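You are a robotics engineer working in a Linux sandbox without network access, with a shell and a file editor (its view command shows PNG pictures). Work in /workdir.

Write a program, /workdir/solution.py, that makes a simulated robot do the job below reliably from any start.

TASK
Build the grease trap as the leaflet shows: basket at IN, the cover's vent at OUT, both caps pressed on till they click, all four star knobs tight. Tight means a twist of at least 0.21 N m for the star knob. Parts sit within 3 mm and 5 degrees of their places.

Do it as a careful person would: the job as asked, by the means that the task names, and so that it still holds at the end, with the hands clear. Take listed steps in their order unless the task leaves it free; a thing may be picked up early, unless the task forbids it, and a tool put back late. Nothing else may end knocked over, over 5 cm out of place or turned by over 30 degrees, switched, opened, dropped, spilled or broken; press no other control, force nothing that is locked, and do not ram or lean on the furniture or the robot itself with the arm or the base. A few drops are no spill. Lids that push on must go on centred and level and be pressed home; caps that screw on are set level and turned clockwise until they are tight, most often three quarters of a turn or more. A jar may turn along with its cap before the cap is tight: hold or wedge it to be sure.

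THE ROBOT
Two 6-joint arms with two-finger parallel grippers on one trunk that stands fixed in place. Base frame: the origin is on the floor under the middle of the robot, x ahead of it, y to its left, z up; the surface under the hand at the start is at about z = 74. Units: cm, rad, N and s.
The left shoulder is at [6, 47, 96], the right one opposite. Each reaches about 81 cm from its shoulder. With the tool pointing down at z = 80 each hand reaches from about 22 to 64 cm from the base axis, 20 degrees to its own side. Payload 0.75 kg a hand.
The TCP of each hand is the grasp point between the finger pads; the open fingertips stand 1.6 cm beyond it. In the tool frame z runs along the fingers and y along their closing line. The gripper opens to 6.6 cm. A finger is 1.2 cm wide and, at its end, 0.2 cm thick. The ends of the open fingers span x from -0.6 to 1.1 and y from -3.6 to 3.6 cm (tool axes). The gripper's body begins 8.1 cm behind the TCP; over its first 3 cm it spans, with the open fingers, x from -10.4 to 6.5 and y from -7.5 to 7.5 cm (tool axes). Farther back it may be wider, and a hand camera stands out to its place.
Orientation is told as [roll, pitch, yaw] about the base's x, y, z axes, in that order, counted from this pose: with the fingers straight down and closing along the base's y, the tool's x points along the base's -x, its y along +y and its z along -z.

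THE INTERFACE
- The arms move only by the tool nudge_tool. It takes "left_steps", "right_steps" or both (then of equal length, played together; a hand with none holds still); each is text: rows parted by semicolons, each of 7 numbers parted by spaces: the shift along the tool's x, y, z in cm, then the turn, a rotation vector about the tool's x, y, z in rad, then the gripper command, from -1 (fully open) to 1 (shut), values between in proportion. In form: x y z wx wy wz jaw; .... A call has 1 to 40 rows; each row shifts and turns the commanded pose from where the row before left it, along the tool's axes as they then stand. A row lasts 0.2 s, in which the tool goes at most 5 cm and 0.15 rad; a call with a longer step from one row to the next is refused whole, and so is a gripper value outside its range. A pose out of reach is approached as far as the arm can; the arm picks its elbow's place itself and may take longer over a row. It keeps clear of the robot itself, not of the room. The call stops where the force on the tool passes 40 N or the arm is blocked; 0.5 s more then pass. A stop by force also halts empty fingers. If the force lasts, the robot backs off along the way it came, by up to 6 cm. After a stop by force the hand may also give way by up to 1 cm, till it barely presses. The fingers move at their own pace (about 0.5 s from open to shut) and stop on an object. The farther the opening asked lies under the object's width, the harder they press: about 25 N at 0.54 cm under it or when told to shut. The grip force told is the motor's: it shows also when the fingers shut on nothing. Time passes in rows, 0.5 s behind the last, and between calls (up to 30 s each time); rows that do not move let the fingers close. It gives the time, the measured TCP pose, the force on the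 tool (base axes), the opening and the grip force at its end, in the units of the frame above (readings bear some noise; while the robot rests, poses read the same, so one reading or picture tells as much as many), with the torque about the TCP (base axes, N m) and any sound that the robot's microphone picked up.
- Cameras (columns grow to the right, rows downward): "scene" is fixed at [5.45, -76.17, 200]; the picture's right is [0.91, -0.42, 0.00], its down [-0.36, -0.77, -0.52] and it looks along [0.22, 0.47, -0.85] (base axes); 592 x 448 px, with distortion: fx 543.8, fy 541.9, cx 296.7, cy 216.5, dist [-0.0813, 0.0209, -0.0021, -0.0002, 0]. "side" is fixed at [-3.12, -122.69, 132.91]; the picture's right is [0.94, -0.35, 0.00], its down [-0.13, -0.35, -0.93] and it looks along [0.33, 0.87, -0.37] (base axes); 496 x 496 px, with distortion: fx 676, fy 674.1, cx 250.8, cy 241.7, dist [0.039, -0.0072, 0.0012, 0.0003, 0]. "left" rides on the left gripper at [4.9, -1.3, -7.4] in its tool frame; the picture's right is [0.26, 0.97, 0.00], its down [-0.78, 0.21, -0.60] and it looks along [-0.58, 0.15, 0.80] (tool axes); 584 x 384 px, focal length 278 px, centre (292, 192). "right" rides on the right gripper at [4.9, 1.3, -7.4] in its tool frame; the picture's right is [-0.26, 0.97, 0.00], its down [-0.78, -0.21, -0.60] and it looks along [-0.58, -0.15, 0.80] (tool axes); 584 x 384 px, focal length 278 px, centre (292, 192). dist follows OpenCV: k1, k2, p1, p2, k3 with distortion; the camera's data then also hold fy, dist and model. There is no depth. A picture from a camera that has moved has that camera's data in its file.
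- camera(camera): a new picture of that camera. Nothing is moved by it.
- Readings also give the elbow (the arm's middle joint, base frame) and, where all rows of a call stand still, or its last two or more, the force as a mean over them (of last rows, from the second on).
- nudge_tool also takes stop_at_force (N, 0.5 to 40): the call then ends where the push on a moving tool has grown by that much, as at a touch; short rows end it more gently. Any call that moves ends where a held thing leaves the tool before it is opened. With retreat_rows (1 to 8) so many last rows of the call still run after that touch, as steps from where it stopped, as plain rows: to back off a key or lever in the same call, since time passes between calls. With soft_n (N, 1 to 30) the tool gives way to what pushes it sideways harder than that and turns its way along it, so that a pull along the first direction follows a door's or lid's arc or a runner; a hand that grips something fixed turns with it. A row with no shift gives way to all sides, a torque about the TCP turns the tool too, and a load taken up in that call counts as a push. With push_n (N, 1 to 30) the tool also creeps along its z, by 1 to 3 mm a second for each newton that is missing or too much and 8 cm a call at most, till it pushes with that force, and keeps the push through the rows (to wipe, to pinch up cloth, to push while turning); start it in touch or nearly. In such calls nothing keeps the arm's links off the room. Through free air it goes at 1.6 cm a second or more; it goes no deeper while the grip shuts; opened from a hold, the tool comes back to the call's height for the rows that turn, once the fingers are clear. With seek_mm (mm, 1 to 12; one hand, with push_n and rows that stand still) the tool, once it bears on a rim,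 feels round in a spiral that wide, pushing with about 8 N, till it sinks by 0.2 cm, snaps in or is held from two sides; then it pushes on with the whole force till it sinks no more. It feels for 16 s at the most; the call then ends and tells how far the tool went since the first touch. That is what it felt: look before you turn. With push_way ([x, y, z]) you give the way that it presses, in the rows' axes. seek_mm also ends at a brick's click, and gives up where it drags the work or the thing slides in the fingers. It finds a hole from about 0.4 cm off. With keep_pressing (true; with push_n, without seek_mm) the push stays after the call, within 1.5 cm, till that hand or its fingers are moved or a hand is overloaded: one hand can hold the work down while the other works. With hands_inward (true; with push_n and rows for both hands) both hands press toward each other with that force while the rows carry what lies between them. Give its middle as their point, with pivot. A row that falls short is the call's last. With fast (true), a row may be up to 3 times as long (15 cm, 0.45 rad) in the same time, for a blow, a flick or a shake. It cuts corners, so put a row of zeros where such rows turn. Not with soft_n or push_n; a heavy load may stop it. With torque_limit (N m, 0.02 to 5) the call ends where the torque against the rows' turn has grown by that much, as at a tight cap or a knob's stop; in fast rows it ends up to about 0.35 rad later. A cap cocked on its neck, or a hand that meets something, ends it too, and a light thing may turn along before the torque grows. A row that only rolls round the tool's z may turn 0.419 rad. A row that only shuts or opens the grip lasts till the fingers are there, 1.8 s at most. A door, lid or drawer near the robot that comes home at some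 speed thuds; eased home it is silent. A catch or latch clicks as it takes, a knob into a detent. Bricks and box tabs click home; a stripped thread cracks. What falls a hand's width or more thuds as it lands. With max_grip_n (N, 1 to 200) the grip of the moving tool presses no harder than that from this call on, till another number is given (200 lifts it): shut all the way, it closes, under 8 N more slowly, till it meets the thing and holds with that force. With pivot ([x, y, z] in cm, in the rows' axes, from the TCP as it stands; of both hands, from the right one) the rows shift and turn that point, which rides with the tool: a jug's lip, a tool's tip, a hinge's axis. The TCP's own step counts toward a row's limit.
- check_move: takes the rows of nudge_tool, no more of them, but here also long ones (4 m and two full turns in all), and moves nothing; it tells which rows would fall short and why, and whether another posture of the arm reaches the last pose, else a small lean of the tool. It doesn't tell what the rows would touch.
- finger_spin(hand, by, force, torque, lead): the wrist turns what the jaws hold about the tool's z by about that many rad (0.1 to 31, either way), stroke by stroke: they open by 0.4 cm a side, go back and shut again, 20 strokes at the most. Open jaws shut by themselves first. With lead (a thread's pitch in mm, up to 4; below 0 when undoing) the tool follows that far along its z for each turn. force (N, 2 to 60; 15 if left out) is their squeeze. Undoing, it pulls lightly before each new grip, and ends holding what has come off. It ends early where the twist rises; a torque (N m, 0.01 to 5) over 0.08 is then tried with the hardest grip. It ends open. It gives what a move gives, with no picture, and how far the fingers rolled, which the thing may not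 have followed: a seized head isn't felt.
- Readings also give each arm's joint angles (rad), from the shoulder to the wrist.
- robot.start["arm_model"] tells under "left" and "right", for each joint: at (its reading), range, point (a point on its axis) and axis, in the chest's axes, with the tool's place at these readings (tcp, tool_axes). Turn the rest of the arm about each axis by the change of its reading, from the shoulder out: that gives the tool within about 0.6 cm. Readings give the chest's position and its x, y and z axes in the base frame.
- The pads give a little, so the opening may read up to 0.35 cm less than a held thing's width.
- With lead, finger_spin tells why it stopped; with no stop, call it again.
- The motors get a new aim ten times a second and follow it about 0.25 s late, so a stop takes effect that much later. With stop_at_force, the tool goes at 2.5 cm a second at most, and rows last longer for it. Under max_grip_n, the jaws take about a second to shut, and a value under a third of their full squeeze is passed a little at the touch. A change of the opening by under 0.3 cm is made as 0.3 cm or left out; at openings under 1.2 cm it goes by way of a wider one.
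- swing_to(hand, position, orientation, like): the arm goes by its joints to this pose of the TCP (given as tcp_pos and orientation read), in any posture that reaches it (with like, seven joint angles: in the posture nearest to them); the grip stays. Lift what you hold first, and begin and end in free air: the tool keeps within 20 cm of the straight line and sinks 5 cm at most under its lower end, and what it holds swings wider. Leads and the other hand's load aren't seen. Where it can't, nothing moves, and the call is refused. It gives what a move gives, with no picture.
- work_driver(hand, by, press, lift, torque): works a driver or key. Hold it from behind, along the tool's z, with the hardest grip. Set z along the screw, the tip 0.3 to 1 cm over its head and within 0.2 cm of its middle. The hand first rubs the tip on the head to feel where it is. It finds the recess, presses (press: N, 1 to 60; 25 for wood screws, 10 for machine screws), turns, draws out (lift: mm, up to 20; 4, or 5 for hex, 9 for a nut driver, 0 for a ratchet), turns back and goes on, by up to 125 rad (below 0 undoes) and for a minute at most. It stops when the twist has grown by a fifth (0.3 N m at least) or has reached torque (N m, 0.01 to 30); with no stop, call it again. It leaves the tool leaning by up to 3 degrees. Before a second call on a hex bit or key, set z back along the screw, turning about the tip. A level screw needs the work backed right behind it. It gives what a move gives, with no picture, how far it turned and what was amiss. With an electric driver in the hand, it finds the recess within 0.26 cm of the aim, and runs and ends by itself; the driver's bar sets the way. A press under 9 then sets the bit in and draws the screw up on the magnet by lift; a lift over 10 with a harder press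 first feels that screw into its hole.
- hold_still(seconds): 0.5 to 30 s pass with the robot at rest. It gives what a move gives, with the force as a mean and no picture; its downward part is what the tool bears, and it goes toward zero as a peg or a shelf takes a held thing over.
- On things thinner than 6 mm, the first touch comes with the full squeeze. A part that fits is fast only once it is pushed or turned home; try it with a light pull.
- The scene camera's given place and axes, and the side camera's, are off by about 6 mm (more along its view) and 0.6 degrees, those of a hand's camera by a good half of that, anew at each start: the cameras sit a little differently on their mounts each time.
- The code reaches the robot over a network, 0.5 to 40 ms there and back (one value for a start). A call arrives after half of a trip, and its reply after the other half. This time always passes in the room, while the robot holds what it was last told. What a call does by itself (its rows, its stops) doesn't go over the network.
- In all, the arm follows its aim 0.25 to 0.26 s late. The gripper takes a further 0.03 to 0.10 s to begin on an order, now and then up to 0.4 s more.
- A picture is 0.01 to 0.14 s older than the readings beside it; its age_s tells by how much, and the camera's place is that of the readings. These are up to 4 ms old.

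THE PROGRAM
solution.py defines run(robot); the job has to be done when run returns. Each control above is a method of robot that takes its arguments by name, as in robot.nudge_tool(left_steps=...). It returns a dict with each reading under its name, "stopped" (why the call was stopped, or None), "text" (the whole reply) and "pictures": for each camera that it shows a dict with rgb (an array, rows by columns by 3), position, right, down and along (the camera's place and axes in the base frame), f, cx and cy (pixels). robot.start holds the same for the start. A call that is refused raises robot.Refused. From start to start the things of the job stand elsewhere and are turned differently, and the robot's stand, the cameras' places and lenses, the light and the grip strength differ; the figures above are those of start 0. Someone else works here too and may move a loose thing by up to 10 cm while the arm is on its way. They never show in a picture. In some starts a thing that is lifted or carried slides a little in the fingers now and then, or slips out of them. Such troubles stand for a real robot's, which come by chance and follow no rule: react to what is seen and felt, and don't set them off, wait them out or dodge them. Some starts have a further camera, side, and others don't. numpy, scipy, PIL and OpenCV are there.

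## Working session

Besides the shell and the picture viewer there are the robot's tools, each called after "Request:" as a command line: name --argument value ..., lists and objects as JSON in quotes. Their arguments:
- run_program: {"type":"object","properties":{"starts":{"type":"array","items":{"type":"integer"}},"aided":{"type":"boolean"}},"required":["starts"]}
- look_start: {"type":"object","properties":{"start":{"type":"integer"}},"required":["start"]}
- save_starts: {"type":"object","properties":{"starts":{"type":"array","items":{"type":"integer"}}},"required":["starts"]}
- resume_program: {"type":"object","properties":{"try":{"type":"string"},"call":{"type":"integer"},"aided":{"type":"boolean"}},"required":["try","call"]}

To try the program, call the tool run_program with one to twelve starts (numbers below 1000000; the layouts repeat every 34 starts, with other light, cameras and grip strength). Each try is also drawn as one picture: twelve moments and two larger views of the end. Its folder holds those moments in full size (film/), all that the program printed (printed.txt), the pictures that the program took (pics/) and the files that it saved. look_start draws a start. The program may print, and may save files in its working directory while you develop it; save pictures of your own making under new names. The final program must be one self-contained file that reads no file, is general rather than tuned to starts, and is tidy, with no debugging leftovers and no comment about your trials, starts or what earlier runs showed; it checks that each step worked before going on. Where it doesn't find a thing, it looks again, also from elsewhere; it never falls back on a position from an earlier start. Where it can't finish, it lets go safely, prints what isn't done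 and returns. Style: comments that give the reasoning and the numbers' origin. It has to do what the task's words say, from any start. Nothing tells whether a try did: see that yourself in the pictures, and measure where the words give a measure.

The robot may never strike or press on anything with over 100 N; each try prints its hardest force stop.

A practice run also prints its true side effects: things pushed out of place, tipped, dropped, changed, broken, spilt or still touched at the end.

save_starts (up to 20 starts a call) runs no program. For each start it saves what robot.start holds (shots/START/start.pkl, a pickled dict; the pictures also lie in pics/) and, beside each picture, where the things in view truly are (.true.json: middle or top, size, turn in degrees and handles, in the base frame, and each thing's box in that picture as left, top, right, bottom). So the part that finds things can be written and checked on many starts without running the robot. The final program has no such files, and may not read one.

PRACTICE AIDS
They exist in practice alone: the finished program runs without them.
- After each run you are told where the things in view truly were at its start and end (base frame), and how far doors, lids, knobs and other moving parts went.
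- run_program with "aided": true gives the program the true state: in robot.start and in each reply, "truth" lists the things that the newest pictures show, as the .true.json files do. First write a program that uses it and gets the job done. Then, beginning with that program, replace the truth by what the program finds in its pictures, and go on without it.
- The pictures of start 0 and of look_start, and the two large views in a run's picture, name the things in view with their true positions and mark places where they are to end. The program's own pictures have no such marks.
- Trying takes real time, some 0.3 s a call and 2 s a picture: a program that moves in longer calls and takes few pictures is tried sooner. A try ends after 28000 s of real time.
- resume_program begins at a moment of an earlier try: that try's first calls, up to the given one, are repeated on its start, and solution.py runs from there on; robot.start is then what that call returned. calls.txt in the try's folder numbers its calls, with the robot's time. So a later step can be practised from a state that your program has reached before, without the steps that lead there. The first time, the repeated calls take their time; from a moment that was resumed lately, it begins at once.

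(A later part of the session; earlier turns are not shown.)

```bash
cd /workdir; cat dev/m5_arm.py dev/m6_calib.py dev/m7_find.py
```

```text
from m4_vision import *
from m3_parts import *
# ======================================================================================
# The arms. Lengths and ranges are those of robot.start["arm_model"], the hand's from its pictures.
# ======================================================================================
DOWN = np.diag([-1.0, 1.0, -1.0])               # the tool's axes at orientation [0, 0, 0]
UPPER_ARM, FOREARM, HAND, KINK = 30.58, 30.0, 20.0, 0.1958
# The joints: waist, shoulder, elbow, forearm roll, wrist pitch, hand roll. The limits keep clear of the stops,
# of the stretched elbow and of the straight wrist, where small moves of the tool need large ones of the joints.
LOWEST = np.array([-2.0, -1.6, KINK + 0.40, -2.3, 0.22, -2.92])
HIGHEST = np.array([2.4, 1.14, 2.85, 2.3, 2.08, 2.92])
# Friction holds each joint this far (rad) behind its aim, as seen in slow moves to and fro.
PLAY = np.array([5.0, 11.8, 6.8, 2.3, 2.0, 4.5]) / 1000
OPEN = 6.6


def chain(side, q):
    """The tool's pose, and a point on and the way of each joint's axis; side is 1 for right, -1 for left."""
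    waist = rot(Z * side * q[0])
    shoulder = np.array([6, -47 * side, 96.0])
    elbow = shoulder + waist @ [UPPER_ARM * np.sin(q[1] + KINK), 0, UPPER_ARM * np.cos(q[1] + KINK)]
    forearm = waist @ rot(Y * (q[1] + q[2])) @ rot(Z * side * q[3])
    wrist = elbow + FOREARM * forearm[:, 2]
    hand = forearm @ rot(Y * q[4]) @ rot(Z * side * q[5])
    axes = [side * Z, waist[:, 1], waist[:, 1], side * forearm[:, 2], forearm[:, 1], side * hand[:, 2]]
    return (frame(hand, wrist + HAND * hand[:, 2]), np.array([shoulder, shoulder, elbow, wrist, wrist, wrist]),
            np.array(axes))


def angles(side, T):
    """Joint angles, elbow up, for tool poses (..., 4, 4); beyond reach the elbow comes out straight."""
    wrist = T[..., :3, 3] - HAND * T[..., :3, 2] - [6, -47 * side, 96]
    length = np.linalg.norm(wrist, axis=-1)
    waist = np.arctan2(wrist[..., 1], wrist[..., 0])
    lean = np.arctan2(np.hypot(wrist[..., 0], wrist[..., 1]), wrist[..., 2])
    upper, fore = (np.arccos(np.clip((a * a + length ** 2 - b * b) / (2 * a * length), -1, 1))
                   for a, b in ((UPPER_ARM, FOREARM), (FOREARM, UPPER_ARM)))
    c, s = np.cos(waist)[..., None], np.sin(waist)[..., None]
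    out, across, up = c * T[..., 0, :3] + s * T[..., 1, :3], c * T[..., 1, :3] - s * T[..., 0, :3], T[..., 2, :3]
    c, s = np.cos(lean + fore)[..., None], np.sin(lean + fore)[..., None]
    under, along = c * out - s * up, s * out + c * up
    return np.stack([side * waist, lean - upper - KINK, upper + fore + KINK,
                     side * np.arctan2(across[..., 2], under[..., 2]), np.arccos(np.clip(along[..., 2], -1, 1)),
                     side * np.arctan2(along[..., 1], -along[..., 0])], -1)


def finger_outline(side, opening, z, x0, x1, inner, outer):
    return [(x, side * (opening / 2 + y), z) for x, y in ((x1, inner), (x1, outer), (x0, outer), (x0, inner))]


# Cross sections of a finger: z, x from and to, and its inner and outer face counted from the pad.
FINGER = ((1.59, -0.03, 0.98, 0, 0.11), (-3.0, -1.7, 1.85, 0.457, 2.24), (-4.3, -2.3, 2.4, 0.55, 2.95),
          (-6.6, -2.65, 2.65, 0.7, 2.95))


def finger_solids(opening):
    return [Solid(finger_outline(s, opening, *a), finger_outline(s, opening, *b), drawn=False)
            for s in BOTH for a, b in zip(FINGER, FINGER[1:])]


def finger_tips(opening):
    """The tapered ends of the fingers, by which a hand's camera finds its own place on the hand."""
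    solids = finger_solids(opening)[::3]
    return Shape(solids, 0.15, [line for s in solids for line in (*zip(*s.ends), s.ends[0][[0, 3]])])


def finger_balls():
    """The shut fingers as balls (x, y, z, radius), as wide at their ends as the pads are."""
    balls, z = [], 1.5
    sections = np.array(FINGER)[::-1].T
    while z > -7.5:
        x0, x1, inner, outer = (np.interp(z, sections[0], column) for column in sections[1:])
        x0, x1, r = min(x0, -0.6), max(x1, 1.1), max(outer - inner, 0.2) / 2
        balls += [(x, s * (inner + r), z, r) for s in BOTH
                  for x in np.linspace(x0 + r, x1 - r, int((x1 - x0) / max(2 * r, 0.45)) + 1)]
        z -= max(1.5 * r, 0.35)
    return np.array(balls)


FINGER_BALLS = finger_balls()
# Behind the fingers: their rail, the camera, the bracket opposite it, and the wrist.
BODY_BALLS = np.array([(x, y, -10.0, 2.1) for x in (-1.3, 1.3) for y in np.linspace(-5.6, 5.6, 5)]
                      + [(4.7, y, z, 2.1) for y in (-1.5, 1.5) for z in (-8.4, -11.0)]
                      + [(x, y, -11.0, 2.9) for x in (-7.7, -4.5) for y in (-2.2, 2.2)]
                      + [(0, 0, z, 4.0) for z in (-13.5, -17.0, -20.5)])


def hand_balls(opening):
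    return np.vstack([FINGER_BALLS + np.outer(np.sign(FINGER_BALLS[:, 1]), [0, opening / 2, 0, 0]), BODY_BALLS])


def placed(balls, poses):
    """Balls at each of these poses: (..., balls, 4)."""
    points = balls[:, :3] @ np.swapaxes(poses[..., :3, :3], -1, -2) + poses[..., None, :3, 3]
    return np.concatenate([points, np.broadcast_to(balls[:, 3:], points.shape[:-1] + (1,))], -1)


# Ways of looking: straight down and from up to 60 degrees aside, each in 16 rolls.
GAZES = np.array([frame(rot(lean * DEG * rot(Z * way) @ X) @ DOWN @ rot(Z * roll))
                  for lean, ways in ((0, 1), (15, 6), (30, 12), (45, 16), (60, 16))
                  for way in np.arange(ways) * 2 * np.pi / ways for roll in np.arange(16) * np.pi / 8])


class Arm:
    """One arm. The motors' readings are off by a few degrees, but by the same few all through a run:
    with `offsets` added they give the true joint angles `q` and the true pose `tool`."""

    def __init__(self, robot, name):
        self.robot, self.name, self.side = robot, name, 1 if name == "right" else -1
        self.shoulder = np.array([6, -47 * self.side, 96.0])
        self.offsets, self.calibrated = np.zeros(6), False
        self.lag = np.zeros(6)                  # how far each joint's aim is ahead of the joint
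        self.jaw = OPEN                         # the opening asked for
        self.held = self.hold = None            # the thing in the fingers, and its pose in the tool's frame
        self.width = 0.0                        # the opening at which the fingers met it
        self.clicked = False                    # whether a catch was heard since this was last reset
        self.note(robot.start)
        self.target = self.q
        self.told_mount = inv(self.read) @ View(robot.start["pictures"][name]).pose
        self.mount = self.told_mount

    def note(self, reply):
        self.reply = reply
        self.listen(reply)
        orientation = Rotation.from_euler("xyz", reply[self.name + "_orientation"]).as_matrix()
        self.read = frame(orientation @ DOWN, reply[self.name + "_tcp_pos"])
        self.opening = reply[self.name + "_opening"]
        self.force = np.array(reply[self.name + "_ft_force"])

    def listen(self, reply):
        heard = " ".join(line for line in reply["text"].splitlines() if line.startswith("heard"))
        self.clicked = self.clicked or "snap" in heard or "click" in heard

    @property
    def q(self):
        return angles(self.side, self.read) + self.offsets

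    @property
    def tool(self):
        return chain(self.side, self.q)[0]

    def joints(self, T):
        return angles(self.side, T)

    def margin(self, T):
        """How far (rad) the joints are from their limits at these poses; below 0 they are out of reach."""
        q = self.joints(T) - self.offsets
        return np.minimum(q - LOWEST, HIGHEST - q).min(-1)

    def viewpoints(self, spot, distance):
        """Tool poses in reach that show the spot between the fingertips, 11 degrees above the picture's middle."""
        poses = shift(spot) @ GAZES @ shift(-distance * Z) @ turn(-0.2 * X) @ inv(self.mount)
        return poses[self.margin(poses) > 0.1]

    def balls(self, path):
        """The arm and what it holds, as balls, at each of these postures."""
        hand = hand_balls(self.opening if self.held else max(self.opening, self.jaw))
        if self.held:
            hand = np.vstack([hand, placed(self.held.kind.balls, self.hold)])
        tools, points, _ = zip(*(chain(self.side, q) for q in path))
        shares = np.linspace(0, 1, 5, endpoint=False)[:, None]
        links = [np.vstack([a + shares * (b - a) for a, b in (p[1:3], p[2:4])])[2:] for p in points]
        return np.concatenate([placed(hand, np.array(tools)), np.pad(links, ((0, 0), (0, 0), (0, 1)),
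                                                                     constant_values=4.0)], 1)

    def picture(self):
        reply = self.robot.camera(camera=self.name)
        self.listen(reply)
        view = View(reply["pictures"][self.name])
        self.read = view.pose @ inv(self.told_mount)
        view.arm, view.read, view.opening = self, self.read, self.opening
        self.pose_view(view)
        return view

    def pose_view(self, view):
        """Give a picture of this arm its true camera pose, and blank out the fingers."""
        view.tool = chain(self.side, angles(self.side, view.read) + self.offsets)[0]
        view.pose = view.tool @ self.mount
        view.free[:] = True
        view.blank([apply(view.tool, solid.corners) for solid in finger_solids(view.opening)], 3)

    def send(self, rows, **options):
        """Rows of shift and turn, at most 40 to a call, till one is stopped."""
        jaw = 1 - 2 * self.jaw / OPEN
        lines = [" ".join(f"{v:.5f}" for v in (*row, jaw)) for row in rows]
        for k in range(0, len(lines), 40):
            try:
                self.note(self.robot.nudge_tool(**{self.name + "_steps": ";".join(lines[k:k + 40])}, **options))
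            except self.robot.Refused as refusal:
                raise Setback(f"a move was refused: {refusal}") from None
            if self.reply["stopped"]:           # the robot then aims where it is
                self.target, self.lag = self.q, np.zeros(6)
                return False
        return True

    def follow(self, path, pace=3.0, bound=False, **options):
        """Go through joint angles at `pace` cm a row. Each joint's aim leads by the play on the side it moves
        to; so the tool arrives within about a millimetre instead of a centimetre. A hand that is `bound` by
        what it touches goes on from its last target, else its push would add up. False if it was stopped."""
        start = self.target if bound else self.q
        path = np.array([start, *path])
        lags, last = [self.lag], start
        for q in path[1:]:
            moves = np.abs(q - last) > 0.0008           # half a step of the encoders
            lags.append(np.where(moves, np.sign(q - last) * PLAY, lags[-1]))
            last = np.where(moves, q, last)
        aims = path - self.offsets + lags
        # Time the rows by the larger of the tool's way and turn; the last ones slow down, so nothing overshoots.
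        poses = [chain(self.side, q)[0] for q in aims]
        gaps = [max(norm(b[:3, 3] - a[:3, 3]) / pace, norm(rotvec(inv(a) @ b)) / (0.045 * pace), 1e-6)
                for a, b in zip(poses, poses[1:])]
        times = np.r_[0, np.cumsum(gaps)]
        ends = [t for t in (0.45, times[-1] - 0.6, times[-1] - 0.15) if 0 < t < times[-1] > 1.2] + [times[-1]]
        if times[-1] > 1.2:
            ends = [*np.linspace(ends[0], ends[1], int(ends[1] - ends[0]) + 2), *ends[2:]]
        rows, pose = [], poses[0]
        for t in ends:
            aim = chain(self.side, [np.interp(t, times, column) for column in aims.T])[0]
            step = inv(pose) @ aim
            parts = int(max(norm(step[:3, 3]) / 4.9, norm(rotvec(step)) / 0.148)) + 1
            spin = rotvec(step) / parts
            rows += [np.r_[rot(-k * spin) @ step[:3, 3] / parts, spin] for k in range(parts)]
            pose = aim
        done = self.send(rows + [np.zeros(6)], **options)
        # A joint that has not stirred has taken up only as much play as its aim has moved.
        stuck = (np.abs(self.q - start) < 0.002) & (np.abs(path - start).max(0) < 0.02)
        if done:
            self.lag = np.clip(lags[-1] + stuck * (path[-1] - self.q), -PLAY, PLAY)
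            self.target = path[-1] + lags[-1] - self.lag
        return done

    def move(self, *poses, bound=False, **options):
        """Straight lines through these poses."""
        poses = lines_through(chain(self.side, self.target)[0] if bound else self.tool, *poses)
        if self.margin(poses[-1]) < -0.15:
            raise Setback(f"the {self.name} arm does not reach that far")
        return self.follow(self.joints(poses), bound=bound, **options)

    def settle(self, T, within=0.08, point=(0, 0, 0)):
        """Correct the pose till this point of the tool is within so many cm of its place."""
        for _ in range(4):
            if norm(apply(self.tool, point) - apply(T, point)) < within and norm(rotvec(inv(T) @ self.tool)) < 0.01:
                break
            self.follow([self.joints(T)], pace=1.0)

    def push(self, force, **options):
        """Press straight down with this force."""
        lower = chain(self.side, self.joints(shift(-0.5 * Z) @ self.tool) - self.offsets)[0]
        self.send([np.zeros(6)] * 10, push_n=force, push_way=unit((inv(self.read) @ lower)[:3, 3]).tolist(), **options)
        self.target, self.lag = self.q, np.zeros(6)

    def still_holds(self):
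        return self.opening > max(0.6 * self.width, self.width - 0.8)

    def grip(self, opening):
        self.jaw = opening
        self.send([np.zeros(6)] * 2)


def lines_through(*poses, every=1.5):
    """Poses along straight lines through these, the first left out."""
    out = []
    for A, B in zip(poses, poses[1:]):
        step = step_to(A, B)
        n = int(max(norm(step[:3]) / every, norm(step[3:]) / (0.07 * every))) + 1
        out += [moved(A, step * (k + 1) / n) for k in range(n)]
    return np.array(out)
from m5_arm import *
# ======================================================================================
# Calibration: what the motors' readings are off by, from how things at rest look out of several postures.
# ======================================================================================


def loosened(info, floor):
    """Information that is nowhere surer than the covariance `floor` allows."""
    return info @ np.linalg.inv(np.eye(6) + floor @ info)


class Calibration:
    """Least squares over both arms' joint offsets and camera mounts and the poses of some landmarks."""

    def __init__(self, arms):
        self.arms, self.marks, self.sightings = arms, [], []
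        self.mounts = []
        for arm in arms:
            # The camera sees its own fingers, and so where it truly sits on the hand.
            view = View(arm.robot.start["pictures"][arm.name], arm.told_mount)
            found = fit(finger_tips(arm.opening), np.eye(4), spread(0.35, 0.35, 0.35, 0.35), [view])
            arm.mount = inv(found.pose) @ arm.told_mount
            self.mounts.append((arm.mount, np.linalg.inv(found.cov + spread(0.03, 0.03, 0.1, 0.1))))
        self.solve()

    def add_mark(self, shape, pose, cov):
        self.marks.append(SimpleNamespace(shape=shape, pose=pose, first=pose, sure=np.linalg.inv(cov)))
        self.solve()
        return self.marks[-1]

    def slopes(self, view, mark):
        """The camera's pose, and how each unknown moves the landmark as this camera places it."""
        arm, at = view.arm, mark.pose[:3, 3]
        tool, points, axes = chain(arm.side, angles(arm.side, view.read) + arm.offsets)
        camera, R = tool @ arm.mount, tool[:3, :3]
        J = np.zeros((6, 24 + 6 * len(self.marks)))
        k, m = 12 * self.arms.index(arm), 24 + 6 * [other is mark for other in self.marks].index(True)
        J[:, k:k + 6] = np.c_[np.cross(axes, at - points), axes].T
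        J[:3, k + 6:k + 9] = R
        J[:, k + 9:k + 12] = np.c_[np.cross(R.T, at - camera[:3, 3]), R.T].T
        J[:, m:m + 6] = -np.eye(6)
        return camera, J

    def solve(self):
        for _ in range(4):
            priors = []
            for arm, (mount, sure) in zip(self.arms, self.mounts):
                priors += [(np.diag(1 / (np.array([2, 2, 2, 3, 3, 3]) * DEG) ** 2), -arm.offsets),
                           (sure, step_to(arm.mount, mount))]
            priors += [(mark.sure, step_to(mark.pose, mark.first)) for mark in self.marks]
            A, b = block_diag(*(sure for sure, _ in priors)), np.concatenate([sure @ off for sure, off in priors])
            for seen in self.sightings:
                camera, J = self.slopes(seen, seen.mark)
                off, sure = step_to(camera @ seen.pose, seen.mark.pose), in_axes(seen.sure, camera)
                sure = sure / (1 + seen.doubt / 20)         # a wrong fit soon counts for little
                seen.doubt = off @ in_axes(seen.sure, camera) @ off
                A, b = A + J.T @ sure @ J, b + J.T @ sure @ off
            self.cov = np.linalg.inv(A)
            steps = iter((self.cov @ b).reshape(-1, 6))
            for arm in self.arms:
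                arm.offsets, arm.mount = arm.offsets + next(steps), moved(arm.mount, next(steps))
            for mark in self.marks:
                mark.pose = moved(mark.pose, next(steps))

    def look_for(self, mark, view, others=()):
        """Fit a landmark within what is still unknown."""
        view.arm.pose_view(view)
        J = self.slopes(view, mark)[1]
        cov = J @ self.cov @ J.T + spread(0.15, 0.15, 0.3, 0.3)
        return fit(mark.shape, mark.pose, cov, [view], others, starts=200 if cov[0, 0] + cov[1, 1] > 2 else 48)

    def add(self, mark, view, found):
        back = inv(view.pose)
        # The arm's model itself is good to about half a millimetre and a tenth of a degree.
        sure = in_axes(loosened(found.info, spread(0.05, 0.05, 0.1, 0.1)), back)
        self.sightings.append(SimpleNamespace(mark=mark, arm=view.arm, read=view.read, pose=back @ found.pose,
                                              sure=sure, doubt=0.0))
        self.solve()
from m6_calib import *
# ======================================================================================
# Finding: a part's colour tells where it is, its outline how it lies, its edges the exact pose.
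# ======================================================================================


def rest_poses(shape, turns):
    """The ways in which a shape with this many like sides can lie on the plane z = 0."""
    grid = shape.middle + shape.half * np.random.default_rng(0).uniform(-1, 1, (20000, 3))
    weight = grid[shape.depth(grid) > 0].mean(0)
    planes = ConvexHull(shape.corners).equations
    heights = -(planes[:, :3] @ weight + planes[:, 3])
    downs, poses = [], []
    for k in np.argsort(heights):
        down = planes[k, :3]
        # It stays on a face if its centre of weight is over that face, or all but.
        if ((planes[:, :3] @ (weight + heights[k] * down) + planes[:, 3]).max() < 0.02
                and all(down @ rot(Z * n * 2 * np.pi / turns) @ d < 0.97 for d in downs for n in range(turns))):
            downs.append(down)
            axis = unit(np.cross(down, -Z)) if abs(down[2]) < 0.9999 else X
            poses.append(frame(rot(axis * np.arccos(np.clip(-down[2], -1, 1))), -planes[k, 3] * Z))
    return poses


class Kind:
    """What a sort of thing looks like. It is the same after 1 / turns of a turn about its z."""

    def __init__(self, name, colour, turns, tumbles=True, painted=None):
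        self.name, self.colour, self.turns, self.shape = name, colour, turns, SHAPES[name]
        self.rests = rest_poses(self.shape, turns) if tumbles else [np.eye(4)]
        self.bodies = [solid.corners for solid in self.shape.solids]
        self.painted = painted or self.bodies
        # For keeping clear of other things: points 1.2 cm apart on its edges, and 2.5 cm apart in between.
        grids = np.vstack([list(product(*(np.linspace(a, b, int((b - a) / 2.5) + 2) for a, b in zip(c.min(0), c.max(0)))))
                           for c in self.bodies])
        points = np.vstack([self.shape.points, grids[self.shape.depth(grids) > -0.01]])
        self.balls = np.pad(points[np.unique(np.floor(points / 1.2), axis=0, return_index=True)[1]], ((0, 0), (0, 1)))


def rack_slot(k):
    return shift(RACK_SLOTS[k], 7.5, 0.8)


RACK_STAND = shift(-8.0, -9.0, 2.0)
PLATES = ("weir plate", "weir plate", "scum plate", "scum plate")       # as they come in the rack
SHAPES["full rack"] = joined([(SHAPES["rack"], np.eye(4)),
                              *((SHAPES[name], rack_slot(k)) for k, name in enumerate(PLATES))], 0.7)
KINDS = {kind.name: kind for kind in (
    Kind("tank", "blue", 1, False, [solid.corners for solid in (box(-13, 13, -8, 8, 0, RIM),
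                                                                 box(-13, 13, -9.9, 9.9, RIM - 0.4, RIM))]),
    Kind("closed tank", "blue", 1, False), Kind("cover", "blue", 1, False),
    Kind("full rack", "yellow", 1, False, [solid.corners for solid in SHAPES["full rack"].solids[-6:]]),
    Kind("rack", "plywood", 1, False), Kind("board", "plywood", 2, False),
    Kind("basket", "orange", 2), Kind("weir plate", "pale", 2), Kind("scum plate", "yellow", 2),
    Kind("inlet pipe", "grey", 2), Kind("outlet tee", "dark", 1), Kind("star knob", "dark", 6),
    Kind("rodding cap", "red", 12), Kind("vent cap", "green", 12))}


def in_work_area(points):
    """The hands reach no farther; the leaflet and the box of cloths with their like colours lie beyond."""
    return (points[..., 0] > 20) & (points[..., 0] < 77) & (np.abs(points[..., 1]) < 72)


def colours(view):
    """Masks by colour ratios, which neither shade nor exposure changes. The limits lie midway between the
    kit's colours; the greys are told from the table's wood as this picture shows it."""
    r, g, b = np.log(cv2.GaussianBlur(view.rgb, (0, 0), 0.8) + 10).transpose(2, 0, 1)
    red, blue, warm, value = r - g, b - g, r - b, view.rgb.mean(2)
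    masks = {"blue": binary_fill_holes(warm < -0.2),            # tank and cover bear white labels
             "green": (red < -0.2) & (blue < -0.2), "red": (red > 0.5) & (blue > -0.35 * red),
             "orange": (red > 0.33) & (blue < -0.3 * red) & (blue > -1.9 * red),
             "yellow": (red > 0) & (blue < -0.5) & (blue < -2.3 * red)}
    spots = view.on_plane(np.indices(value.shape)[::-1].transpose(1, 2, 0), TABLE)
    wood = view.free & in_work_area(spots) & (warm > 0.15) & (warm < 0.65) & (red > 0) & (value > 60)
    tone, light = (np.percentile(warm[wood], 40), np.percentile(value[wood], 60)) if wood.any() else (0.25, 180)
    wood &= (warm > 0.62 * tone) & (value > 0.6 * light)
    wood = cv2.morphologyEx(wood.astype(np.uint8), cv2.MORPH_OPEN, np.ones((5, 5), np.uint8))
    table = np.zeros_like(wood)                 # the floor beyond it is grey as well
    if wood.any():
        cv2.fillConvexPoly(table, cv2.convexHull(cv2.findNonZero(wood)), 1)
        masks["plywood"] = (wood > 0) & (cv2.blur(blue, (5, 5)) < np.percentile(blue[wood > 0], 75) - 0.07)
    masks["table"] = table > 0
    plain = masks["table"] & (warm > -0.2) & (red > -0.2) & (red < 0.3)
    masks["grey"] = plain & ((warm < 0.45 * tone) | (warm < 0.9 * tone) & (value < 0.58 * light))
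    masks["dark"], masks["pale"] = masks["grey"] & (value < 0.8 * light), masks["grey"] & (value > 0.6 * light)
    return masks


class Outlines:
    """Where a picture has a kind's colour, and where it would if the thing were there."""

    def __init__(self, view, kind, others):
        self.view, self.kind = view, kind
        if view.colours is None:
            view.colours = colours(view)
        solids = [apply(T, solid.corners) for shape, T in others for solid in shape.solids
                  if np.ptp(solid.corners, axis=0)[:2].min() < 27]         # things lie on the boards, not behind
        self.known = view.free & (cv2.dilate(view.silhouette(solids), np.ones((5, 5), np.uint8)) == 0)
        if kind.colour in ("dark", "grey", "pale"):
            self.known &= view.colours["table"]
        self.mask = self.known & view.colours.get(kind.colour, False)

    def match(self, T):
        """The share of the outline at T that can be seen, and how well this and the colour cover each other."""
        outline = self.view.silhouette([apply(T, corners) for corners in self.kind.painted])
        rim = 2 * int(0.2 * np.sqrt(outline.sum())) + 1
        around = cv2.dilate(outline, np.ones((rim, rim), np.uint8)) > 0
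        seen = self.known & (outline > 0)
        return seen.sum() / max(outline.sum(), 1), (seen & self.mask).sum() / max((seen | around & self.mask).sum(), 1)

    def guesses(self, near=None):
        """For each patch of colour, the poses at rest whose outlines match it best."""
        view, kind = self.view, self.kind
        corners = np.vstack(kind.painted)
        middle, radius = (corners.min(0) + corners.max(0)) / 2, norm(np.ptp(corners, axis=0)) / 2
        floor = TABLE + (0.0 if kind.name.endswith(("tank", "rack", "board")) else 0.4)
        rests = [(n, turn(Z * yaw) @ rest) for n, rest in enumerate(kind.rests)
                 for yaw in np.arange(0, 2 * np.pi / (kind.turns if abs(rest[2, 2]) > 0.99 else 1) - 0.01, np.pi / 12)]
        joined = cv2.dilate(self.mask.astype(np.uint8), np.ones((31, 31) if kind.colour == "plywood" else (3, 3)))
        count, labels, stats, centres = cv2.connectedComponentsWithStats(joined)
        for k in 1 + np.argsort(-stats[1:, cv2.CC_STAT_AREA]):
            spot = view.on_plane(centres[k], floor + apply(kind.rests[0], middle)[2])
            size = radius * view.f[0] / ((spot - view.pose[:3, 3]) @ view.pose[:3, 2])
            blob = self.mask & (labels == k)
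            if (not in_work_area(spot) or not 0.25 * size ** 2 < blob.sum() < 9 * size ** 2 or size < 5
                    or near is not None and norm(spot[:2] - near[:2]) > radius + 2):
                continue
            # Patch and outlines are drawn at a scale that makes the thing 40 pixels across.
            scale = 20 / size
            warp = np.c_[scale * np.eye(2), 48 - scale * centres[k]]
            patch, known = (cv2.warpAffine(cv2.GaussianBlur(a.astype(np.float32), (0, 0), 0.4 / scale), warp, (97, 97))
                            for a in (blob, self.known))
            scored = []
            for n, rest in rests:
                height = floor + apply(rest, middle)[2]
                at = view.on_plane(centres[k], height) - rest[:3, :3] @ middle
                outline = np.zeros((61, 61), np.uint8)
                for body in kind.painted:
                    pixels = (view.project(body @ rest[:3, :3].T + at) - centres[k]) * scale + 30
                    cv2.fillConvexPoly(outline, cv2.convexHull(np.rint(16 * pixels).astype(np.int32)), 1, shift=4)
                both, seen = (cv2.matchTemplate(a, outline.astype(np.float32), cv2.TM_CCORR) for a in (patch, known))
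                overlaps = both / (seen + patch.sum() - both + 0.1 * (outline.sum() - seen))
                for _ in range(4 if blob.sum() > 1.15 * outline.sum() / scale ** 2 else 1):     # two things as one patch
                    _, overlap, _, best = cv2.minMaxLoc(overlaps)
                    cv2.circle(overlaps, best, 4, 0, -1)
                    at = view.on_plane(centres[k] + (np.array(best) - 18) / scale, height) - rest[:3, :3] @ middle
                    scored.append((overlap, n, frame(rest[:3, :3], at)))
            scored.sort(key=lambda entry: -entry[0])
            room = [10] if len(kind.rests) == 1 else [2] * len(kind.rests)
            for overlap, n, T in scored:
                if room[n] and overlap > max(0.3, 0.78 * scored[0][0]):
                    room[n] -= 1
                    yield T


def find(kind, views, others, near=None, hint=None):
    """The best fit of a thing of this kind, none of the others, that the first view shows; or None.
    `near` limits the search to that place, and `hint` is a pose to try besides those at rest."""
    view, best = views[0], None
    outlines = Outlines(view, kind, others)
    cov = spread(0.3 + 0.05 * kind.shape.radius, 0.4, 7 if len(kind.rests) > 1 else 1, 7)
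    if view.arm is None:
        cov = cov + spread(0.8, 0.5, 0.7, 0)
    elif not view.arm.calibrated:
        cov = cov + spread(2, 2, 4, 0)
    for T in [*([] if hint is None else [hint]), *outlines.guesses(near)]:
        found = fit(kind.shape, T, cov, views, others, keep=2)
        if found and found.count > 25:
            seen, overlap = outlines.match(found.pose)
            # A small round part looks much the same from all sides; it is more likely to stand than to lie.
            found.merit = found.share * overlap ** 0.5 * min(seen / 0.6, 1) * (1 if tilt_of(found.pose) < 0.5 else 0.87)
            if found.share > 0.35 and seen > 0.35 and overlap > 0.35 and (best is None or found.merit > best.merit):
                best = found
    return best
```

```bash
cd /workdir; cat dev/m8_world.py dev/m9_plan.py
```

```text
from m7_find import *
# ======================================================================================
# The world: where everything is, how to look at it, and how to get there without touching anything.
# ======================================================================================
PARKED = np.array([-0.9, -0.35, 2.0, 0, 1.3, 0])        # beside the table, out of the other arm's way
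ABOUT_FACE = turn(np.pi * Z)
FARTHEST = 80.0                                         # the leaflet and the box of cloths stand beyond this x


class Thing:
    def __init__(self, name, pose):
        self.name, self.kind, self.shape, self.pose = name, copy(KINDS[name]), SHAPES[name], pose
        self.seat = None                        # its pose in the tank's frame, once it is built in
        self.misses = []                        # grasps that have failed on it
        self.clicked = False

    @property
    def middle(self):
        return apply(self.pose, self.shape.middle)


class World:
    def __init__(self, robot):
        self.robot = robot
        self.arms = self.left, self.right = Arm(robot, "left"), Arm(robot, "right")
        self.calibration = Calibration(self.arms)
        self.things, self.pieces, self.tank, self.scene = [], [], None, None
        self.table = self.stations = self.station_costs = None
        self.floor = TABLE + 18                 # till all has been seen, stay well above the tank's height

    def other(self, arm):
        return self.right if arm is self.left else self.left

    def named(self, *names):
        return [thing for thing in self.things if thing.name in names]

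    def others(self, *without):
        """Shapes and poses of the things, but for these."""
        for arm in self.arms:
            if arm.held:
                arm.held.pose = arm.tool @ arm.hold
        return [(thing.shape, thing.pose) for thing in self.things if thing not in without]

    def set_tank(self, pose):
        self.tank.pose = pose
        for thing in self.things:
            if thing.seat is not None:
                thing.pose = pose @ thing.seat

    def absorb(self, part):
        """A finished part counts as a piece of the tank; its bright edges help to see where that stands."""
        self.things.remove(part)
        self.pieces.append(part)
        if part.name == "cover":                # only the pipes' plates stay in sight
            self.things[0] = self.tank = Thing("closed tank", self.tank.pose)
            self.pieces = [piece for piece in self.pieces if piece.name in FITTINGS]
        bare = SHAPES[self.tank.name]
        self.tank.shape = self.tank.kind.shape = joined(
            [(bare, np.eye(4)), *((piece.shape, piece.seat) for piece in self.pieces)], bare.pitch)

    # ---- keeping clear ----

    def gaps(self, balls, things, floor=None):
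        """How far each ball stays from the table and from these things, told up to 3 cm."""
        points, radii = balls[..., :3].reshape(-1, 3), balls[..., 3].ravel()
        gaps = np.minimum(points[:, 2] - radii - (self.floor if floor is None else floor), 3.0)
        for shape, T in things:
            local = apply(inv(T), points)
            near = np.flatnonzero((np.abs(local - shape.middle) - shape.half).max(1) - radii < gaps)
            gaps[near] = np.minimum(gaps[near], -shape.depth(local[near]) - radii[near])
        return gaps.reshape(balls.shape[:-1])

    def room(self, arm, path):
        """The least gap at each posture. The other arm is given 2 cm more than the things."""
        balls, partner = arm.balls(path), self.other(arm)
        gaps = self.gaps(balls, self.others(arm.held)).min(1)
        return np.minimum(gaps, between(balls, partner.balls([partner.q])[0]) - 2)

    def route(self, arm, goal):
        """A free way by the joints to this posture, rising as little as it has to at either end; or None."""
        def raised(q, height):
            T = shift(height * Z) @ chain(arm.side, q)[0]
            inward = unit((arm.shoulder - T[:3, 3]) * [1, 1, 0])
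            poses = np.array([shift(cm * inward) @ T for cm in range(25)])
            return arm.joints(poses[np.argmax(arm.margin(poses) > 0)]) if height else q

        start, best = arm.q, (-1.0, None)
        for up, down in sorted(product((0, 4, 8, 13, 19), repeat=2), key=sum):
            corners = [start, raised(start, up), raised(goal, down), goal]
            path = np.vstack([start, *(np.linspace(a, b, int(np.abs((b - a) * [55, 55, 45, 20, 20, 8]).max() / 1.5) + 2)[1:]
                                       for a, b in zip(corners, corners[1:]))])
            balls = arm.balls(path)
            way = np.r_[0, np.cumsum(np.linalg.norm(np.diff(balls[..., :3], axis=0), axis=2).max(1))]
            gaps = self.room(arm, path)
            # The arm cuts corners by about 1 cm, so ask for 2.2; the ends may be tighter, and open up from there.
            needs = np.minimum(2.2, np.minimum(min(gaps[0], 0.7 * gaps[0]) + 0.08 * way,
                                               min(gaps[-1], 0.7 * gaps[-1]) + 0.08 * (way[-1] - way)))
            out = balls[..., 0].max(1)
            spare = min((gaps - needs).min(), max(FARTHEST, out[0] + 1, out[-1] + 1) - out.max())
            if spare > -0.05:
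                return path[1:]
            if spare > best[0] and gaps[1:-1].min() > min(0.2, gaps[0], gaps[-1]):
                best = spare, path[1:]
        return best[1]

    def go(self, arm, goal):
        """Take the arm to a posture or a pose of its tool."""
        goal = arm.joints(goal) if goal.ndim == 2 else goal
        path = self.route(arm, goal)
        if path is None and np.abs(self.other(arm).q - PARKED).max() > 0.2 and not self.other(arm).held:
            self.go(self.other(arm), PARKED)
            path = self.route(arm, goal)
        if path is None:
            raise Setback(f"no free way for the {arm.name} arm")
        if not arm.follow(path, pace=3.0 if arm.held else 4.0):
            raise Setback(f"the {arm.name} arm was stopped: {arm.reply['stopped']}")

    # ---- looking ----

    def picture(self, arm):
        view, partner = arm.picture(), self.other(arm)
        balls = partner.balls([partner.q])[0]
        view.blank_balls(balls[balls[:, 3] > 0] + [0, 0, 0, 0.15])
        return view

    def look(self, arm, spot, distance, cost, target=None, keep_off=None):
        """Go to the free viewpoint with the least cost(ways of looking, postures), and take a picture."""
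        poses = arm.viewpoints(spot, distance)
        eyes, postures = (poses @ arm.mount)[:, :3, 3], arm.joints(poses)
        costs = cost(unit(spot - eyes), postures) + 0.25 * (np.abs(postures - arm.q) * [1, 1, 1, 1, 1, 0.4]).max(1)
        costs += np.maximum(np.abs(postures[:, 3]) - 1.2, 0)            # a forearm that is rolled far sticks out
        for shape, T in self.others(target, self.other(arm).held):
            costs += 2 * (shape.entry(apply(inv(T), spot), apply(inv(T), eyes)) < 1)
        arm.jaw = OPEN
        for k in np.argsort(costs)[:150]:
            if (self.room(arm, postures[[k]])[0] > 2.0 and arm.balls(postures[[k]])[..., 0].max() < FARTHEST - 4
                    and (keep_off is None or between(arm.balls(postures[[k]]), keep_off)[0] > 4.5)):
                self.go(arm, postures[k])
                return self.picture(arm)
        raise Setback(f"the {arm.name} hand has no place to look from")

    def look_down(self, arm, spot, distance, target=None, unlike=None):
        """Look from above, or from 30 degrees aside of an earlier view, which tells the distance."""
        def cost(ways, _):
            lean = np.arccos(-ways[:, 2])
            if unlike is None:
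                return lean
            return 0.6 * lean + 2 * np.maximum(0.55 - np.arccos(np.clip(ways @ unit(spot - unlike.pose[:3, 3]), -1, 1)), 0)
        return self.look(arm, spot, distance, cost, target)

    def sweep(self, arms, around):
        """Pictures of the table by these arms, beginning with the parts of it that lie nearest to a point."""
        spots = [(arm, np.array([x, -arm.side * y, TABLE + 1])) for arm in arms
                 for x in (38, 60) for y in (3, 26, 50)]
        for arm, spot in sorted(spots, key=lambda entry: norm(entry[1] - around)):
            self.make_way(arm, spot)
            yield self.look_down(arm, spot, 40)

    def make_way(self, arm, spot):
        """Park the other arm if it is about this spot."""
        partner = self.other(arm)
        if not partner.held and norm((partner.tool[:3, 3] - spot)[:2]) < 42:
            self.go(partner, PARKED)

    # ---- the first look round ----

    def calibrate(self):
        """Find the tank, and let both arms look at it out of six postures that differ as much as they can."""
        for arm in self.arms:
            arm.follow(np.linspace(arm.q, PARKED, 12)[1:], pace=4.5)
        shape, middle = SHAPES["tank"], np.array([48, 0, TABLE + 7])
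        self.scene = View(self.robot.camera(camera="scene")["pictures"]["scene"])
        for view in concat([self.scene], self.sweep(self.arms, middle)):
            found = find(KINDS["tank"], [view], [])
            if found and found.share > 0.4:
                break
        else:
            raise Setback("the tank is nowhere to be seen")
        mark = None
        for arm in self.arms:
            used, seen = [], 0

            def cost(ways, postures):
                apart = [np.linalg.norm((postures - q) * [2, 2, 2, 1, 1.5, 0.7], axis=1) for q in used]
                return np.arccos(-ways[:, 2]) - (np.min(apart, 0) if used else 0) + (np.abs(postures[:, 5]) > 2.2)

            self.go(self.other(arm), PARKED)
            while seen < 6:
                if len(used) > 14:
                    raise Setback(f"the {arm.name} camera does not make out the tank")
                if mark is None:
                    mark = self.calibration.add_mark(shape, level(found.pose, STAND), spread(2.5, 0.15, 0.1, 4))
                    votes = 0
                view = self.look(arm, apply(mark.pose, 7 * Z), 37, cost)
                used.append(arm.q)
                found = self.calibration.look_for(mark, view)
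                if found and found.share > 0.33:
                    # Only the ribs and the cradle tell IN from OUT, so all pictures vote on that.
                    same, other = (fit(shape, found.pose @ way, spread(0.3, 0.3, 0.5, 0.5), [view])
                                   for way in (np.eye(4), ABOUT_FACE))
                    votes += same.score - other.score
                    if other.score > same.score:
                        same = other
                        same.pose = other.pose @ ABOUT_FACE
                    self.calibration.add(mark, view, same)
                    seen += 1
                elif found := find(KINDS["tank"], [view], []):      # it has been moved
                    mark = None
            arm.calibrated = True
        self.tank = Thing("tank", mark.pose if votes > 0 else mark.pose @ ABOUT_FACE)
        self.things = [self.tank]

    def survey(self, arm, names):
        """Look over this arm's side of the table till one thing has been found for each name."""
        views, names = [], list(names)
        for view in self.sweep([arm], np.array([45, -40 * arm.side, TABLE])):
            views.append(view)
            if len(views) < 4:
                continue
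            for name in list(names):
                large = SHAPES[name].radius > 15
                fits = [find(KINDS[name], [v], self.others()) for v in views + [self.scene] * int(large)]
                for found in sorted(filter(None, fits), key=lambda f: -f.merit):
                    pose = self.verify(arm, KINDS[name], found.pose, views)
                    if pose is not None:
                        self.add(name, pose)
                        names.remove(name)
                        break
            if not names:
                break
        return names

    def verify(self, arm, kind, pose, views):
        """A thing's pose from all the views, or None. A small thing fits many a dark edge, so two have to show it."""
        others, large = self.others(), kind.shape.radius > 15
        for again in (False, True):
            if again:
                views.append(self.look_down(arm, apply(pose, kind.shape.middle), 36))
            found = fit(kind.shape, pose, spread(1.3, 0.4, 1, 2) if large else spread(0.5, 0.5, 6, 5), views, others)
            if not found or found.share < 0.38:
                return None
            if large or sum(min(Outlines(view, kind, others).match(found.pose)) > 0.35 for view in views) > 1:
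                return found.pose

    def look_round(self):
        """Find the whole kit. Each half comes on a board of its own; what is not there is sought on the other side."""
        self.calibrate()
        missing = self.survey(self.right, ["full rack", "basket", "outlet tee"])
        missing = self.survey(self.left, ["cover", "board", "rodding cap", "vent cap", *["star knob"] * 4, *missing])
        for arm in (self.right, self.left):
            missing = missing and self.survey(arm, missing)
        if set(missing) - {"board"}:
            raise Setback(f"not found: {', '.join(missing)}")
        self.floor = TABLE
        self.outline_table()

    def outline_table(self):
        """The table is sure to be under all that lies on it; the boards keep 4 cm from its edge."""
        points = [apply(thing.pose, thing.shape.solids[0].corners * 1.2) for thing in self.named("rack", "board")]
        self.table = ConvexHull(np.vstack([*points, *(thing.middle for thing in self.things)])[:, :2]).equations

    def add(self, name, pose):
        if name != "full rack":
            self.things.append(Thing(name, level(pose) if name == "board" else pose))
            return
        rack = level(pose)
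        new = [Thing("inlet pipe", rack @ RACK_STAND), *(Thing(n, rack @ rack_slot(k)) for k, n in enumerate(PLATES))]
        self.things += [Thing("rack", rack), *new]


def between(balls, fixed):
    """For each set of balls, its least gap to the fixed ones. The fingers' many small balls are thinned out."""
    balls, fixed = (b[..., (b.reshape(-1, *b.shape[-2:])[0, :, 3] > 1) | (np.arange(b.shape[-2]) % 5 == 0), :]
                    for b in (balls, fixed))
    apart = np.linalg.norm(balls[..., None, :3] - fixed[:, :3], axis=-1) - balls[..., None, 3] - fixed[:, 3]
    return apart.min((-1, -2))


def level(T, z=TABLE):
    """The nearest pose that stands on the table."""
    return flat(T[0, 3], T[1, 3], z, yaw_of(T))
from m8_world import *
# ======================================================================================
# Planning: which grasp serves both where a part lies and where it has to go, and where the tank should stand.
# ======================================================================================
BACK = 4.5                                      # the hand comes in and leaves along its fingers, from this far


class Step:
    """A part and its seat in the tank's frame. Counted from there upward, it first meets its guides at `mouth`
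    and is clear of the tank at `clear`. A knob is turned clockwise by `twist` to start its thread."""

    def __init__(self, name, x, y, z, mouth, clear, twist=0.0):
        self.name, self.seat, self.mouth, self.clear = name, shift(x, y, z), mouth, clear
        self.turns = [np.eye(4), turn(-twist * Z)] if twist else [np.eye(4)]
        count = 12 if twist else KINDS[name].turns
        self.seats = np.array([self.seat @ turn(Z * k * 2 * np.pi / count) for k in range(count)])


# In the leaflet's order.
STEPS = [Step("basket", CRADLE, 0, 0.2, 12.6, 14.3),
         *(Step(name, x, 0, 0.2, 12.6, 15.0) for name, x in zip(("weir plate", "scum plate") * 2, SLOTS)),
         Step("inlet pipe", -NOTCH, 0, 6.2, 6.6, 8.4), Step("outlet tee", NOTCH, 0, 6.2, 6.6, 13.0),
         Step("rodding cap", VENT, 0, 10.1, 0.7, 4.0), Step("cover", 0, 0, RIM, 1.4, 3.5),
         *(Step("star knob", x, y, RIM + LID, 0.9, 2.8, twist=0.6) for x, y in STUDS),
         Step("vent cap", VENT, 0, RIM + 0.85, 1.0, 2.8)]


def pinches(points, closings, along, width, most, beyond=(0.0,), cost=0.0):
    """Grasps that close on a point along one of these axes. The fingers point `along`, leaned by up to `most`
    degrees round the closing axis, and the point lies so many cm beyond the TCP. The first of each is best."""
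    grasps = []
    for point, closing, lean, depth, s in product(points, closings, np.arange(-most, most + 1, 7.5), beyond, BOTH):
        z = rot(closing * lean * DEG) @ along
        grasps.append((frame(np.c_[np.cross(s * closing, z), s * closing, z], point - depth * z), width,
                       cost + 0.06 * norm(np.subtract(point, points[0])) + 0.6 * abs(depth - beyond[0])))
    return grasps


def bar_pinches(points, across, width, height, beyond):
    """Grasps on a level bar. For more reach the hand may roll round the bar and pinch it corner to corner."""
    rolls = [(roll, rot(np.cross(across, Z) * roll)) for roll in np.array([0, -10, 10, -20, 20, -30, 30]) * DEG]
    return [grasp for roll, R in rolls
            for grasp in pinches(points, [R @ across], R @ -Z, width * np.cos(roll) + height * abs(np.sin(roll)),
                                 45, [beyond], 2.5 * abs(roll))]


def round_z(count, start=0.0):
    return [rot(Z * (start + k * np.pi / count)) @ X for k in range(count)]


class Grasps:
    """Tool poses in a part's frame, with the width that the fingers meet and what speaks against each."""

    def __init__(self, name, grasps, spare=1.5):
        poses, widths, costs = (np.array(column) for column in zip(*grasps))
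        openings = np.minimum(widths + spare, OPEN)
        balls = np.array([placed(hand_balls(opening), pose) for opening, pose in zip(openings, poses)])
        gaps = -SHAPES[name].depth(balls[..., :3].reshape(-1, 3)).reshape(len(poses), -1) - balls[..., 3]
        free = gaps.min(1) > 0.2                # the open hand has to fit round the part itself
        self.poses, self.widths, self.costs, self.openings, self.balls = (
            a[free] for a in (poses, widths, costs, openings, balls))


TOP_EDGE = pinches([(0, y, 11.3) for y in (0, -2, 2, -4, 4)], [X], -Z, 0.4, 45, [0.2])
GRASPS = {
    "tank": Grasps("tank", [grasp for x, y in product(BOTH, BOTH)
                            for grasp in pinches([(x * NOTCH, y * 4.9, 11.6)], [X], -Z, 0.3, 30, [0.2])], 1.8),
    "closed tank": Grasps("closed tank", pinches([(0, 0, RIM + 3.5)], [Y], -Z, 1.36, 45)),
    "basket": Grasps("basket", bar_pinches([(0, y, 11.25) for y in (0, -2, 2)], X, 1.2, 1.1, 0.3)),
    "weir plate": Grasps("weir plate", TOP_EDGE, 1.4),
    "scum plate": Grasps("scum plate", TOP_EDGE, 1.4),
    "inlet pipe": Grasps("inlet pipe", pinches([(0, y, 5.5) for y in (0, -1, 1)], [X], -Z, 1.1, 45, [0.7, 1.0])
                         + pinches([(x, 0, 2.6) for x in (-1.8, 1.8)], [Y], -Z, 3.2, 180, [0.3, 0.9], 0.6)),
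    "outlet tee": Grasps("outlet tee",
                         pinches([(RISER, 0, z) for z in (2.6, 3.6, 1.0)], [Y], -Z, 3.2, 180, [0.2, 0.8])
                         + pinches([(0, y, 5.5) for y in (0, -1.6, 1.6)], [X], -Z, 1.1, 90, [0.7])
                         + pinches([(RISER, 0, z) for z in (-1.0, -3.0)], round_z(8), -Z, 3.2, 180, [0.5], 0.3)),
    "rodding cap": Grasps("rodding cap", pinches([(0, 0, 1.55)], round_z(6), -Z, 3.66, 45, [0.9, 1.15])),
    "vent cap": Grasps("vent cap", pinches([(0, 0, 0.95)], round_z(6), -Z, 2.84, 45, [0.9, 1.1, 1.3])),
    "star knob": Grasps("star knob", pinches([(0, 0, 1.1)], round_z(3, np.pi / 6), -Z, 2.75, 45, [0.8, 1.0, 1.2])),
    "cover": Grasps("cover", bar_pinches([(0.1, 0, 3.5)], Y, 1.36, 1.05, 0.0)),
}


class Planner(World):
    def grasp_costs(self, arm, thing, poses, rise, chosen=None):
        """For a thing at each of these poses, the cost of each grasp as far as the arm's reach decides:
        it has to come in along the fingers and to rise this far. Infinite where it cannot."""
        grasps = GRASPS[thing.name]
        tools = poses[:, None] @ grasps.poses[slice(None) if chosen is None else chosen]
        lean = np.arccos(np.clip(-tools[..., 2, 2], -1, 1))
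        costs = np.full(lean.shape, np.inf)
        steep = lean < 58 * DEG
        tools = tools[steep]
        margin = np.min([arm.margin(T) for T in (tools, tools @ shift(-BACK * Z), shift(rise * Z) @ tools)], 0)
        costs[steep] = np.where(margin > 0.02, 0.9 * lean[steep] ** 2 + 2.5 * np.maximum(0.3 - margin, 0)
                                + 0.04 * np.abs(arm.joints(tools)[:, 5]), np.inf)
        return costs

    def crowding(self, thing, pose, chosen, others):
        """What it costs that the open hand comes near to other things in these grasps; infinite if it meets one."""
        grasps = GRASPS[thing.name]
        balls = placed(grasps.balls[chosen].reshape(-1, 4), pose).reshape(len(chosen), -1, 4)
        back = np.pad(-(pose @ grasps.poses[chosen])[:, None, :3, 2], ((0, 0), (0, 0), (0, 1)))
        gaps = self.gaps(np.concatenate([balls + cm * back for cm in (0, 1.5, BACK)], 1), others)
        return np.where(gaps.min(1) > 0.08, 12 * (np.maximum(1 - gaps, 0) ** 2).mean(1), np.inf)

    def usable(self, arm, thing, poses, rise, chosen=None):
        """The whole cost of each grasp for the thing at each of these poses."""
        costs, others = self.grasp_costs(arm, thing, poses, rise, chosen), self.others(thing)
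        index = np.arange(costs.shape[1]) if chosen is None else np.asarray(chosen)
        for pose, row in zip(poses, costs):
            reached = np.flatnonzero(np.isfinite(row))
            if len(reached):
                row[reached] += self.crowding(thing, pose, index[reached], others)
        return costs

    def rise_for(self, thing):
        """How far a thing has to be lifted to come free."""
        heights = np.arange(1.5, 15, 1.0)
        gaps = self.gaps(placed(thing.kind.balls, np.array([shift(h * Z) @ thing.pose for h in heights])),
                         self.others(thing)).min(1)
        return heights[np.argmax(gaps > min(0.9, gaps.max() - 0.01))]

    def own_costs(self, thing):
        """What speaks against each grasp in itself, and for being like one that has failed."""
        grasps = GRASPS[thing.name]
        return grasps.costs + sum(1.5 * np.exp(-np.linalg.norm(grasps.poses - grasps.poses[k], axis=(1, 2)) ** 2 / 2)
                                  for k in thing.misses)

    def choose(self, step, without=()):
        """The loose part for a step that is easiest to take."""
        def cost(thing):
            return min((self.usable(arm, thing, thing.pose[None], 3.0)[0] + self.own_costs(thing)).min()
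                       for arm in self.arms)

        loose = [thing for thing in self.named(step.name) if thing.seat is None and thing not in without]
        return min(loose, key=cost) if len(loose) > 1 else loose[0]

    def plan(self, thing, step):
        """The next move of a part: (arm, grasp, pose to put it at, whether that is its seat in the tank).
        Where no grasp serves at both ends, the part is first set down so that it can be taken anew."""
        own, goals, best = self.own_costs(thing), self.tank.pose @ step.seats, (np.inf,)
        takes = {arm: self.usable(arm, thing, thing.pose[None], self.rise_for(thing))[0] + own for arm in self.arms}
        puts = {arm: 1.5 * np.max([self.usable(arm, thing, goals @ way, step.clear) for way in step.turns], 0)
                for arm in self.arms}
        for arm in self.arms:
            costs = takes[arm] + puts[arm]
            goal, grasp = np.unravel_index(np.argmin(costs), costs.shape)
            best = min(best, (costs[goal, grasp], arm, grasp, goals[goal], True), key=lambda plan: plan[0])
        if best[0] > 2.6 and "plate" not in thing.name:             # a plate does not stand by itself
            best = min(best, self.plan_stop(thing, takes, {arm: puts[arm].min(0) + own for arm in self.arms}),
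                       key=lambda plan: plan[0])
        if best[0] > 9:
            raise Setback(f"no grasp reaches the {thing.name} and its place")
        return best[1:]

    def resting_places(self, thing):
        """Poses in which a thing would lie steadily: on the table, on one board or on the cover."""
        kind, others = thing.kind, self.others(thing)
        rests = [rest for rest in kind.rests if abs(tilt_of(rest) - 58 * DEG) < 0.04 or abs(rest[2, 1]) > 0.9
                 ] if thing.name == "outlet tee" else [np.eye(4)]
        turned = np.array([turn(Z * yaw) @ rest for rest in rests
                           for yaw in np.arange(0, 2 * np.pi / kind.turns - 0.01, np.pi / 6)])
        pitch = 3.0 if kind.shape.radius > 3 else 2.0
        poses = []
        for support in [None, *self.named("rack", "board", "closed tank")]:
            if support:
                top = support.shape.solids[0].corners.max(0)
                cells = np.mgrid[-top[0]:top[0]:pitch, -top[1]:top[1]:pitch, top[2]:top[2] + 1]
                spots = apply(support.pose, cells.reshape(3, -1).T)
            else:
                spots = np.mgrid[25:62:pitch, -60:60:pitch, TABLE:TABLE + 1].reshape(3, -1).T
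            for spot in spots:
                at = shift(spot) @ turned
                points = placed(kind.balls, at)[..., :3] - spot
                feet = spot + np.where(points[..., 2:] < 0.4, points, 0) * (0.2 if thing.name == "cover" else 1)
                if support:
                    inside = (top[:2] - np.abs(apply(inv(support.pose), feet)[..., :2])).min(-1)
                else:
                    inside = np.min([self.on_table(feet), *(-board.shape.depth(
                        apply(inv(board.pose), feet + 0.4 * Z).reshape(-1, 3)).reshape(len(at), -1)
                        for board in self.named("rack", "board"))], 0)
                poses += list(at[inside.min(1) > 1.0])
        poses = np.array(poses)
        balls = placed(kind.balls, poses)       # its underside is raised, so that the support does not count
        balls[..., 2] = np.maximum(balls[..., 2], balls[..., 2].min(1, keepdims=True) + 1.5)
        return poses[self.gaps(balls, others).min(1) > 1.3]

    def on_table(self, points):
        """How far points lie inside the part of the table that is known for sure: where things have lain."""
        return -(points[..., :2] @ self.table[:, :2].T + self.table[:, 2]).max(-1)

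    def plan_stop(self, thing, takes, puts):
        """The best place to set a thing down between a grasp that takes it and one that builds it in."""
        places, best = self.resting_places(thing), (np.inf,)
        for first, second in product(takes, puts):
            pairs = [(arm, costs, np.argsort(costs)[:min(60, np.isfinite(costs).sum())])
                     for arm, costs in ((first, takes[first]), (second, puts[second]))]
            if not len(places) or not all(len(chosen) for _, _, chosen in pairs):
                continue
            hopes = sum((self.grasp_costs(arm, thing, places, 3.0, chosen) + costs[chosen]).min(1)
                        for arm, costs, chosen in pairs) + 0.01 * np.linalg.norm(places[:, :3, 3] - thing.middle, axis=1)
            for k in np.argsort(hopes)[:40]:
                if hopes[k] + 1.0 < best[0]:
                    down, up = (self.usable(arm, thing, places[[k]], 3.0, chosen)[0] + costs[chosen]
                                for arm, costs, chosen in pairs)
                    best = min(best, (down.min() + up.min() + 1.0, first, pairs[0][2][np.argmin(down)], places[k], False),
                               key=lambda plan: plan[0])
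        return best
```

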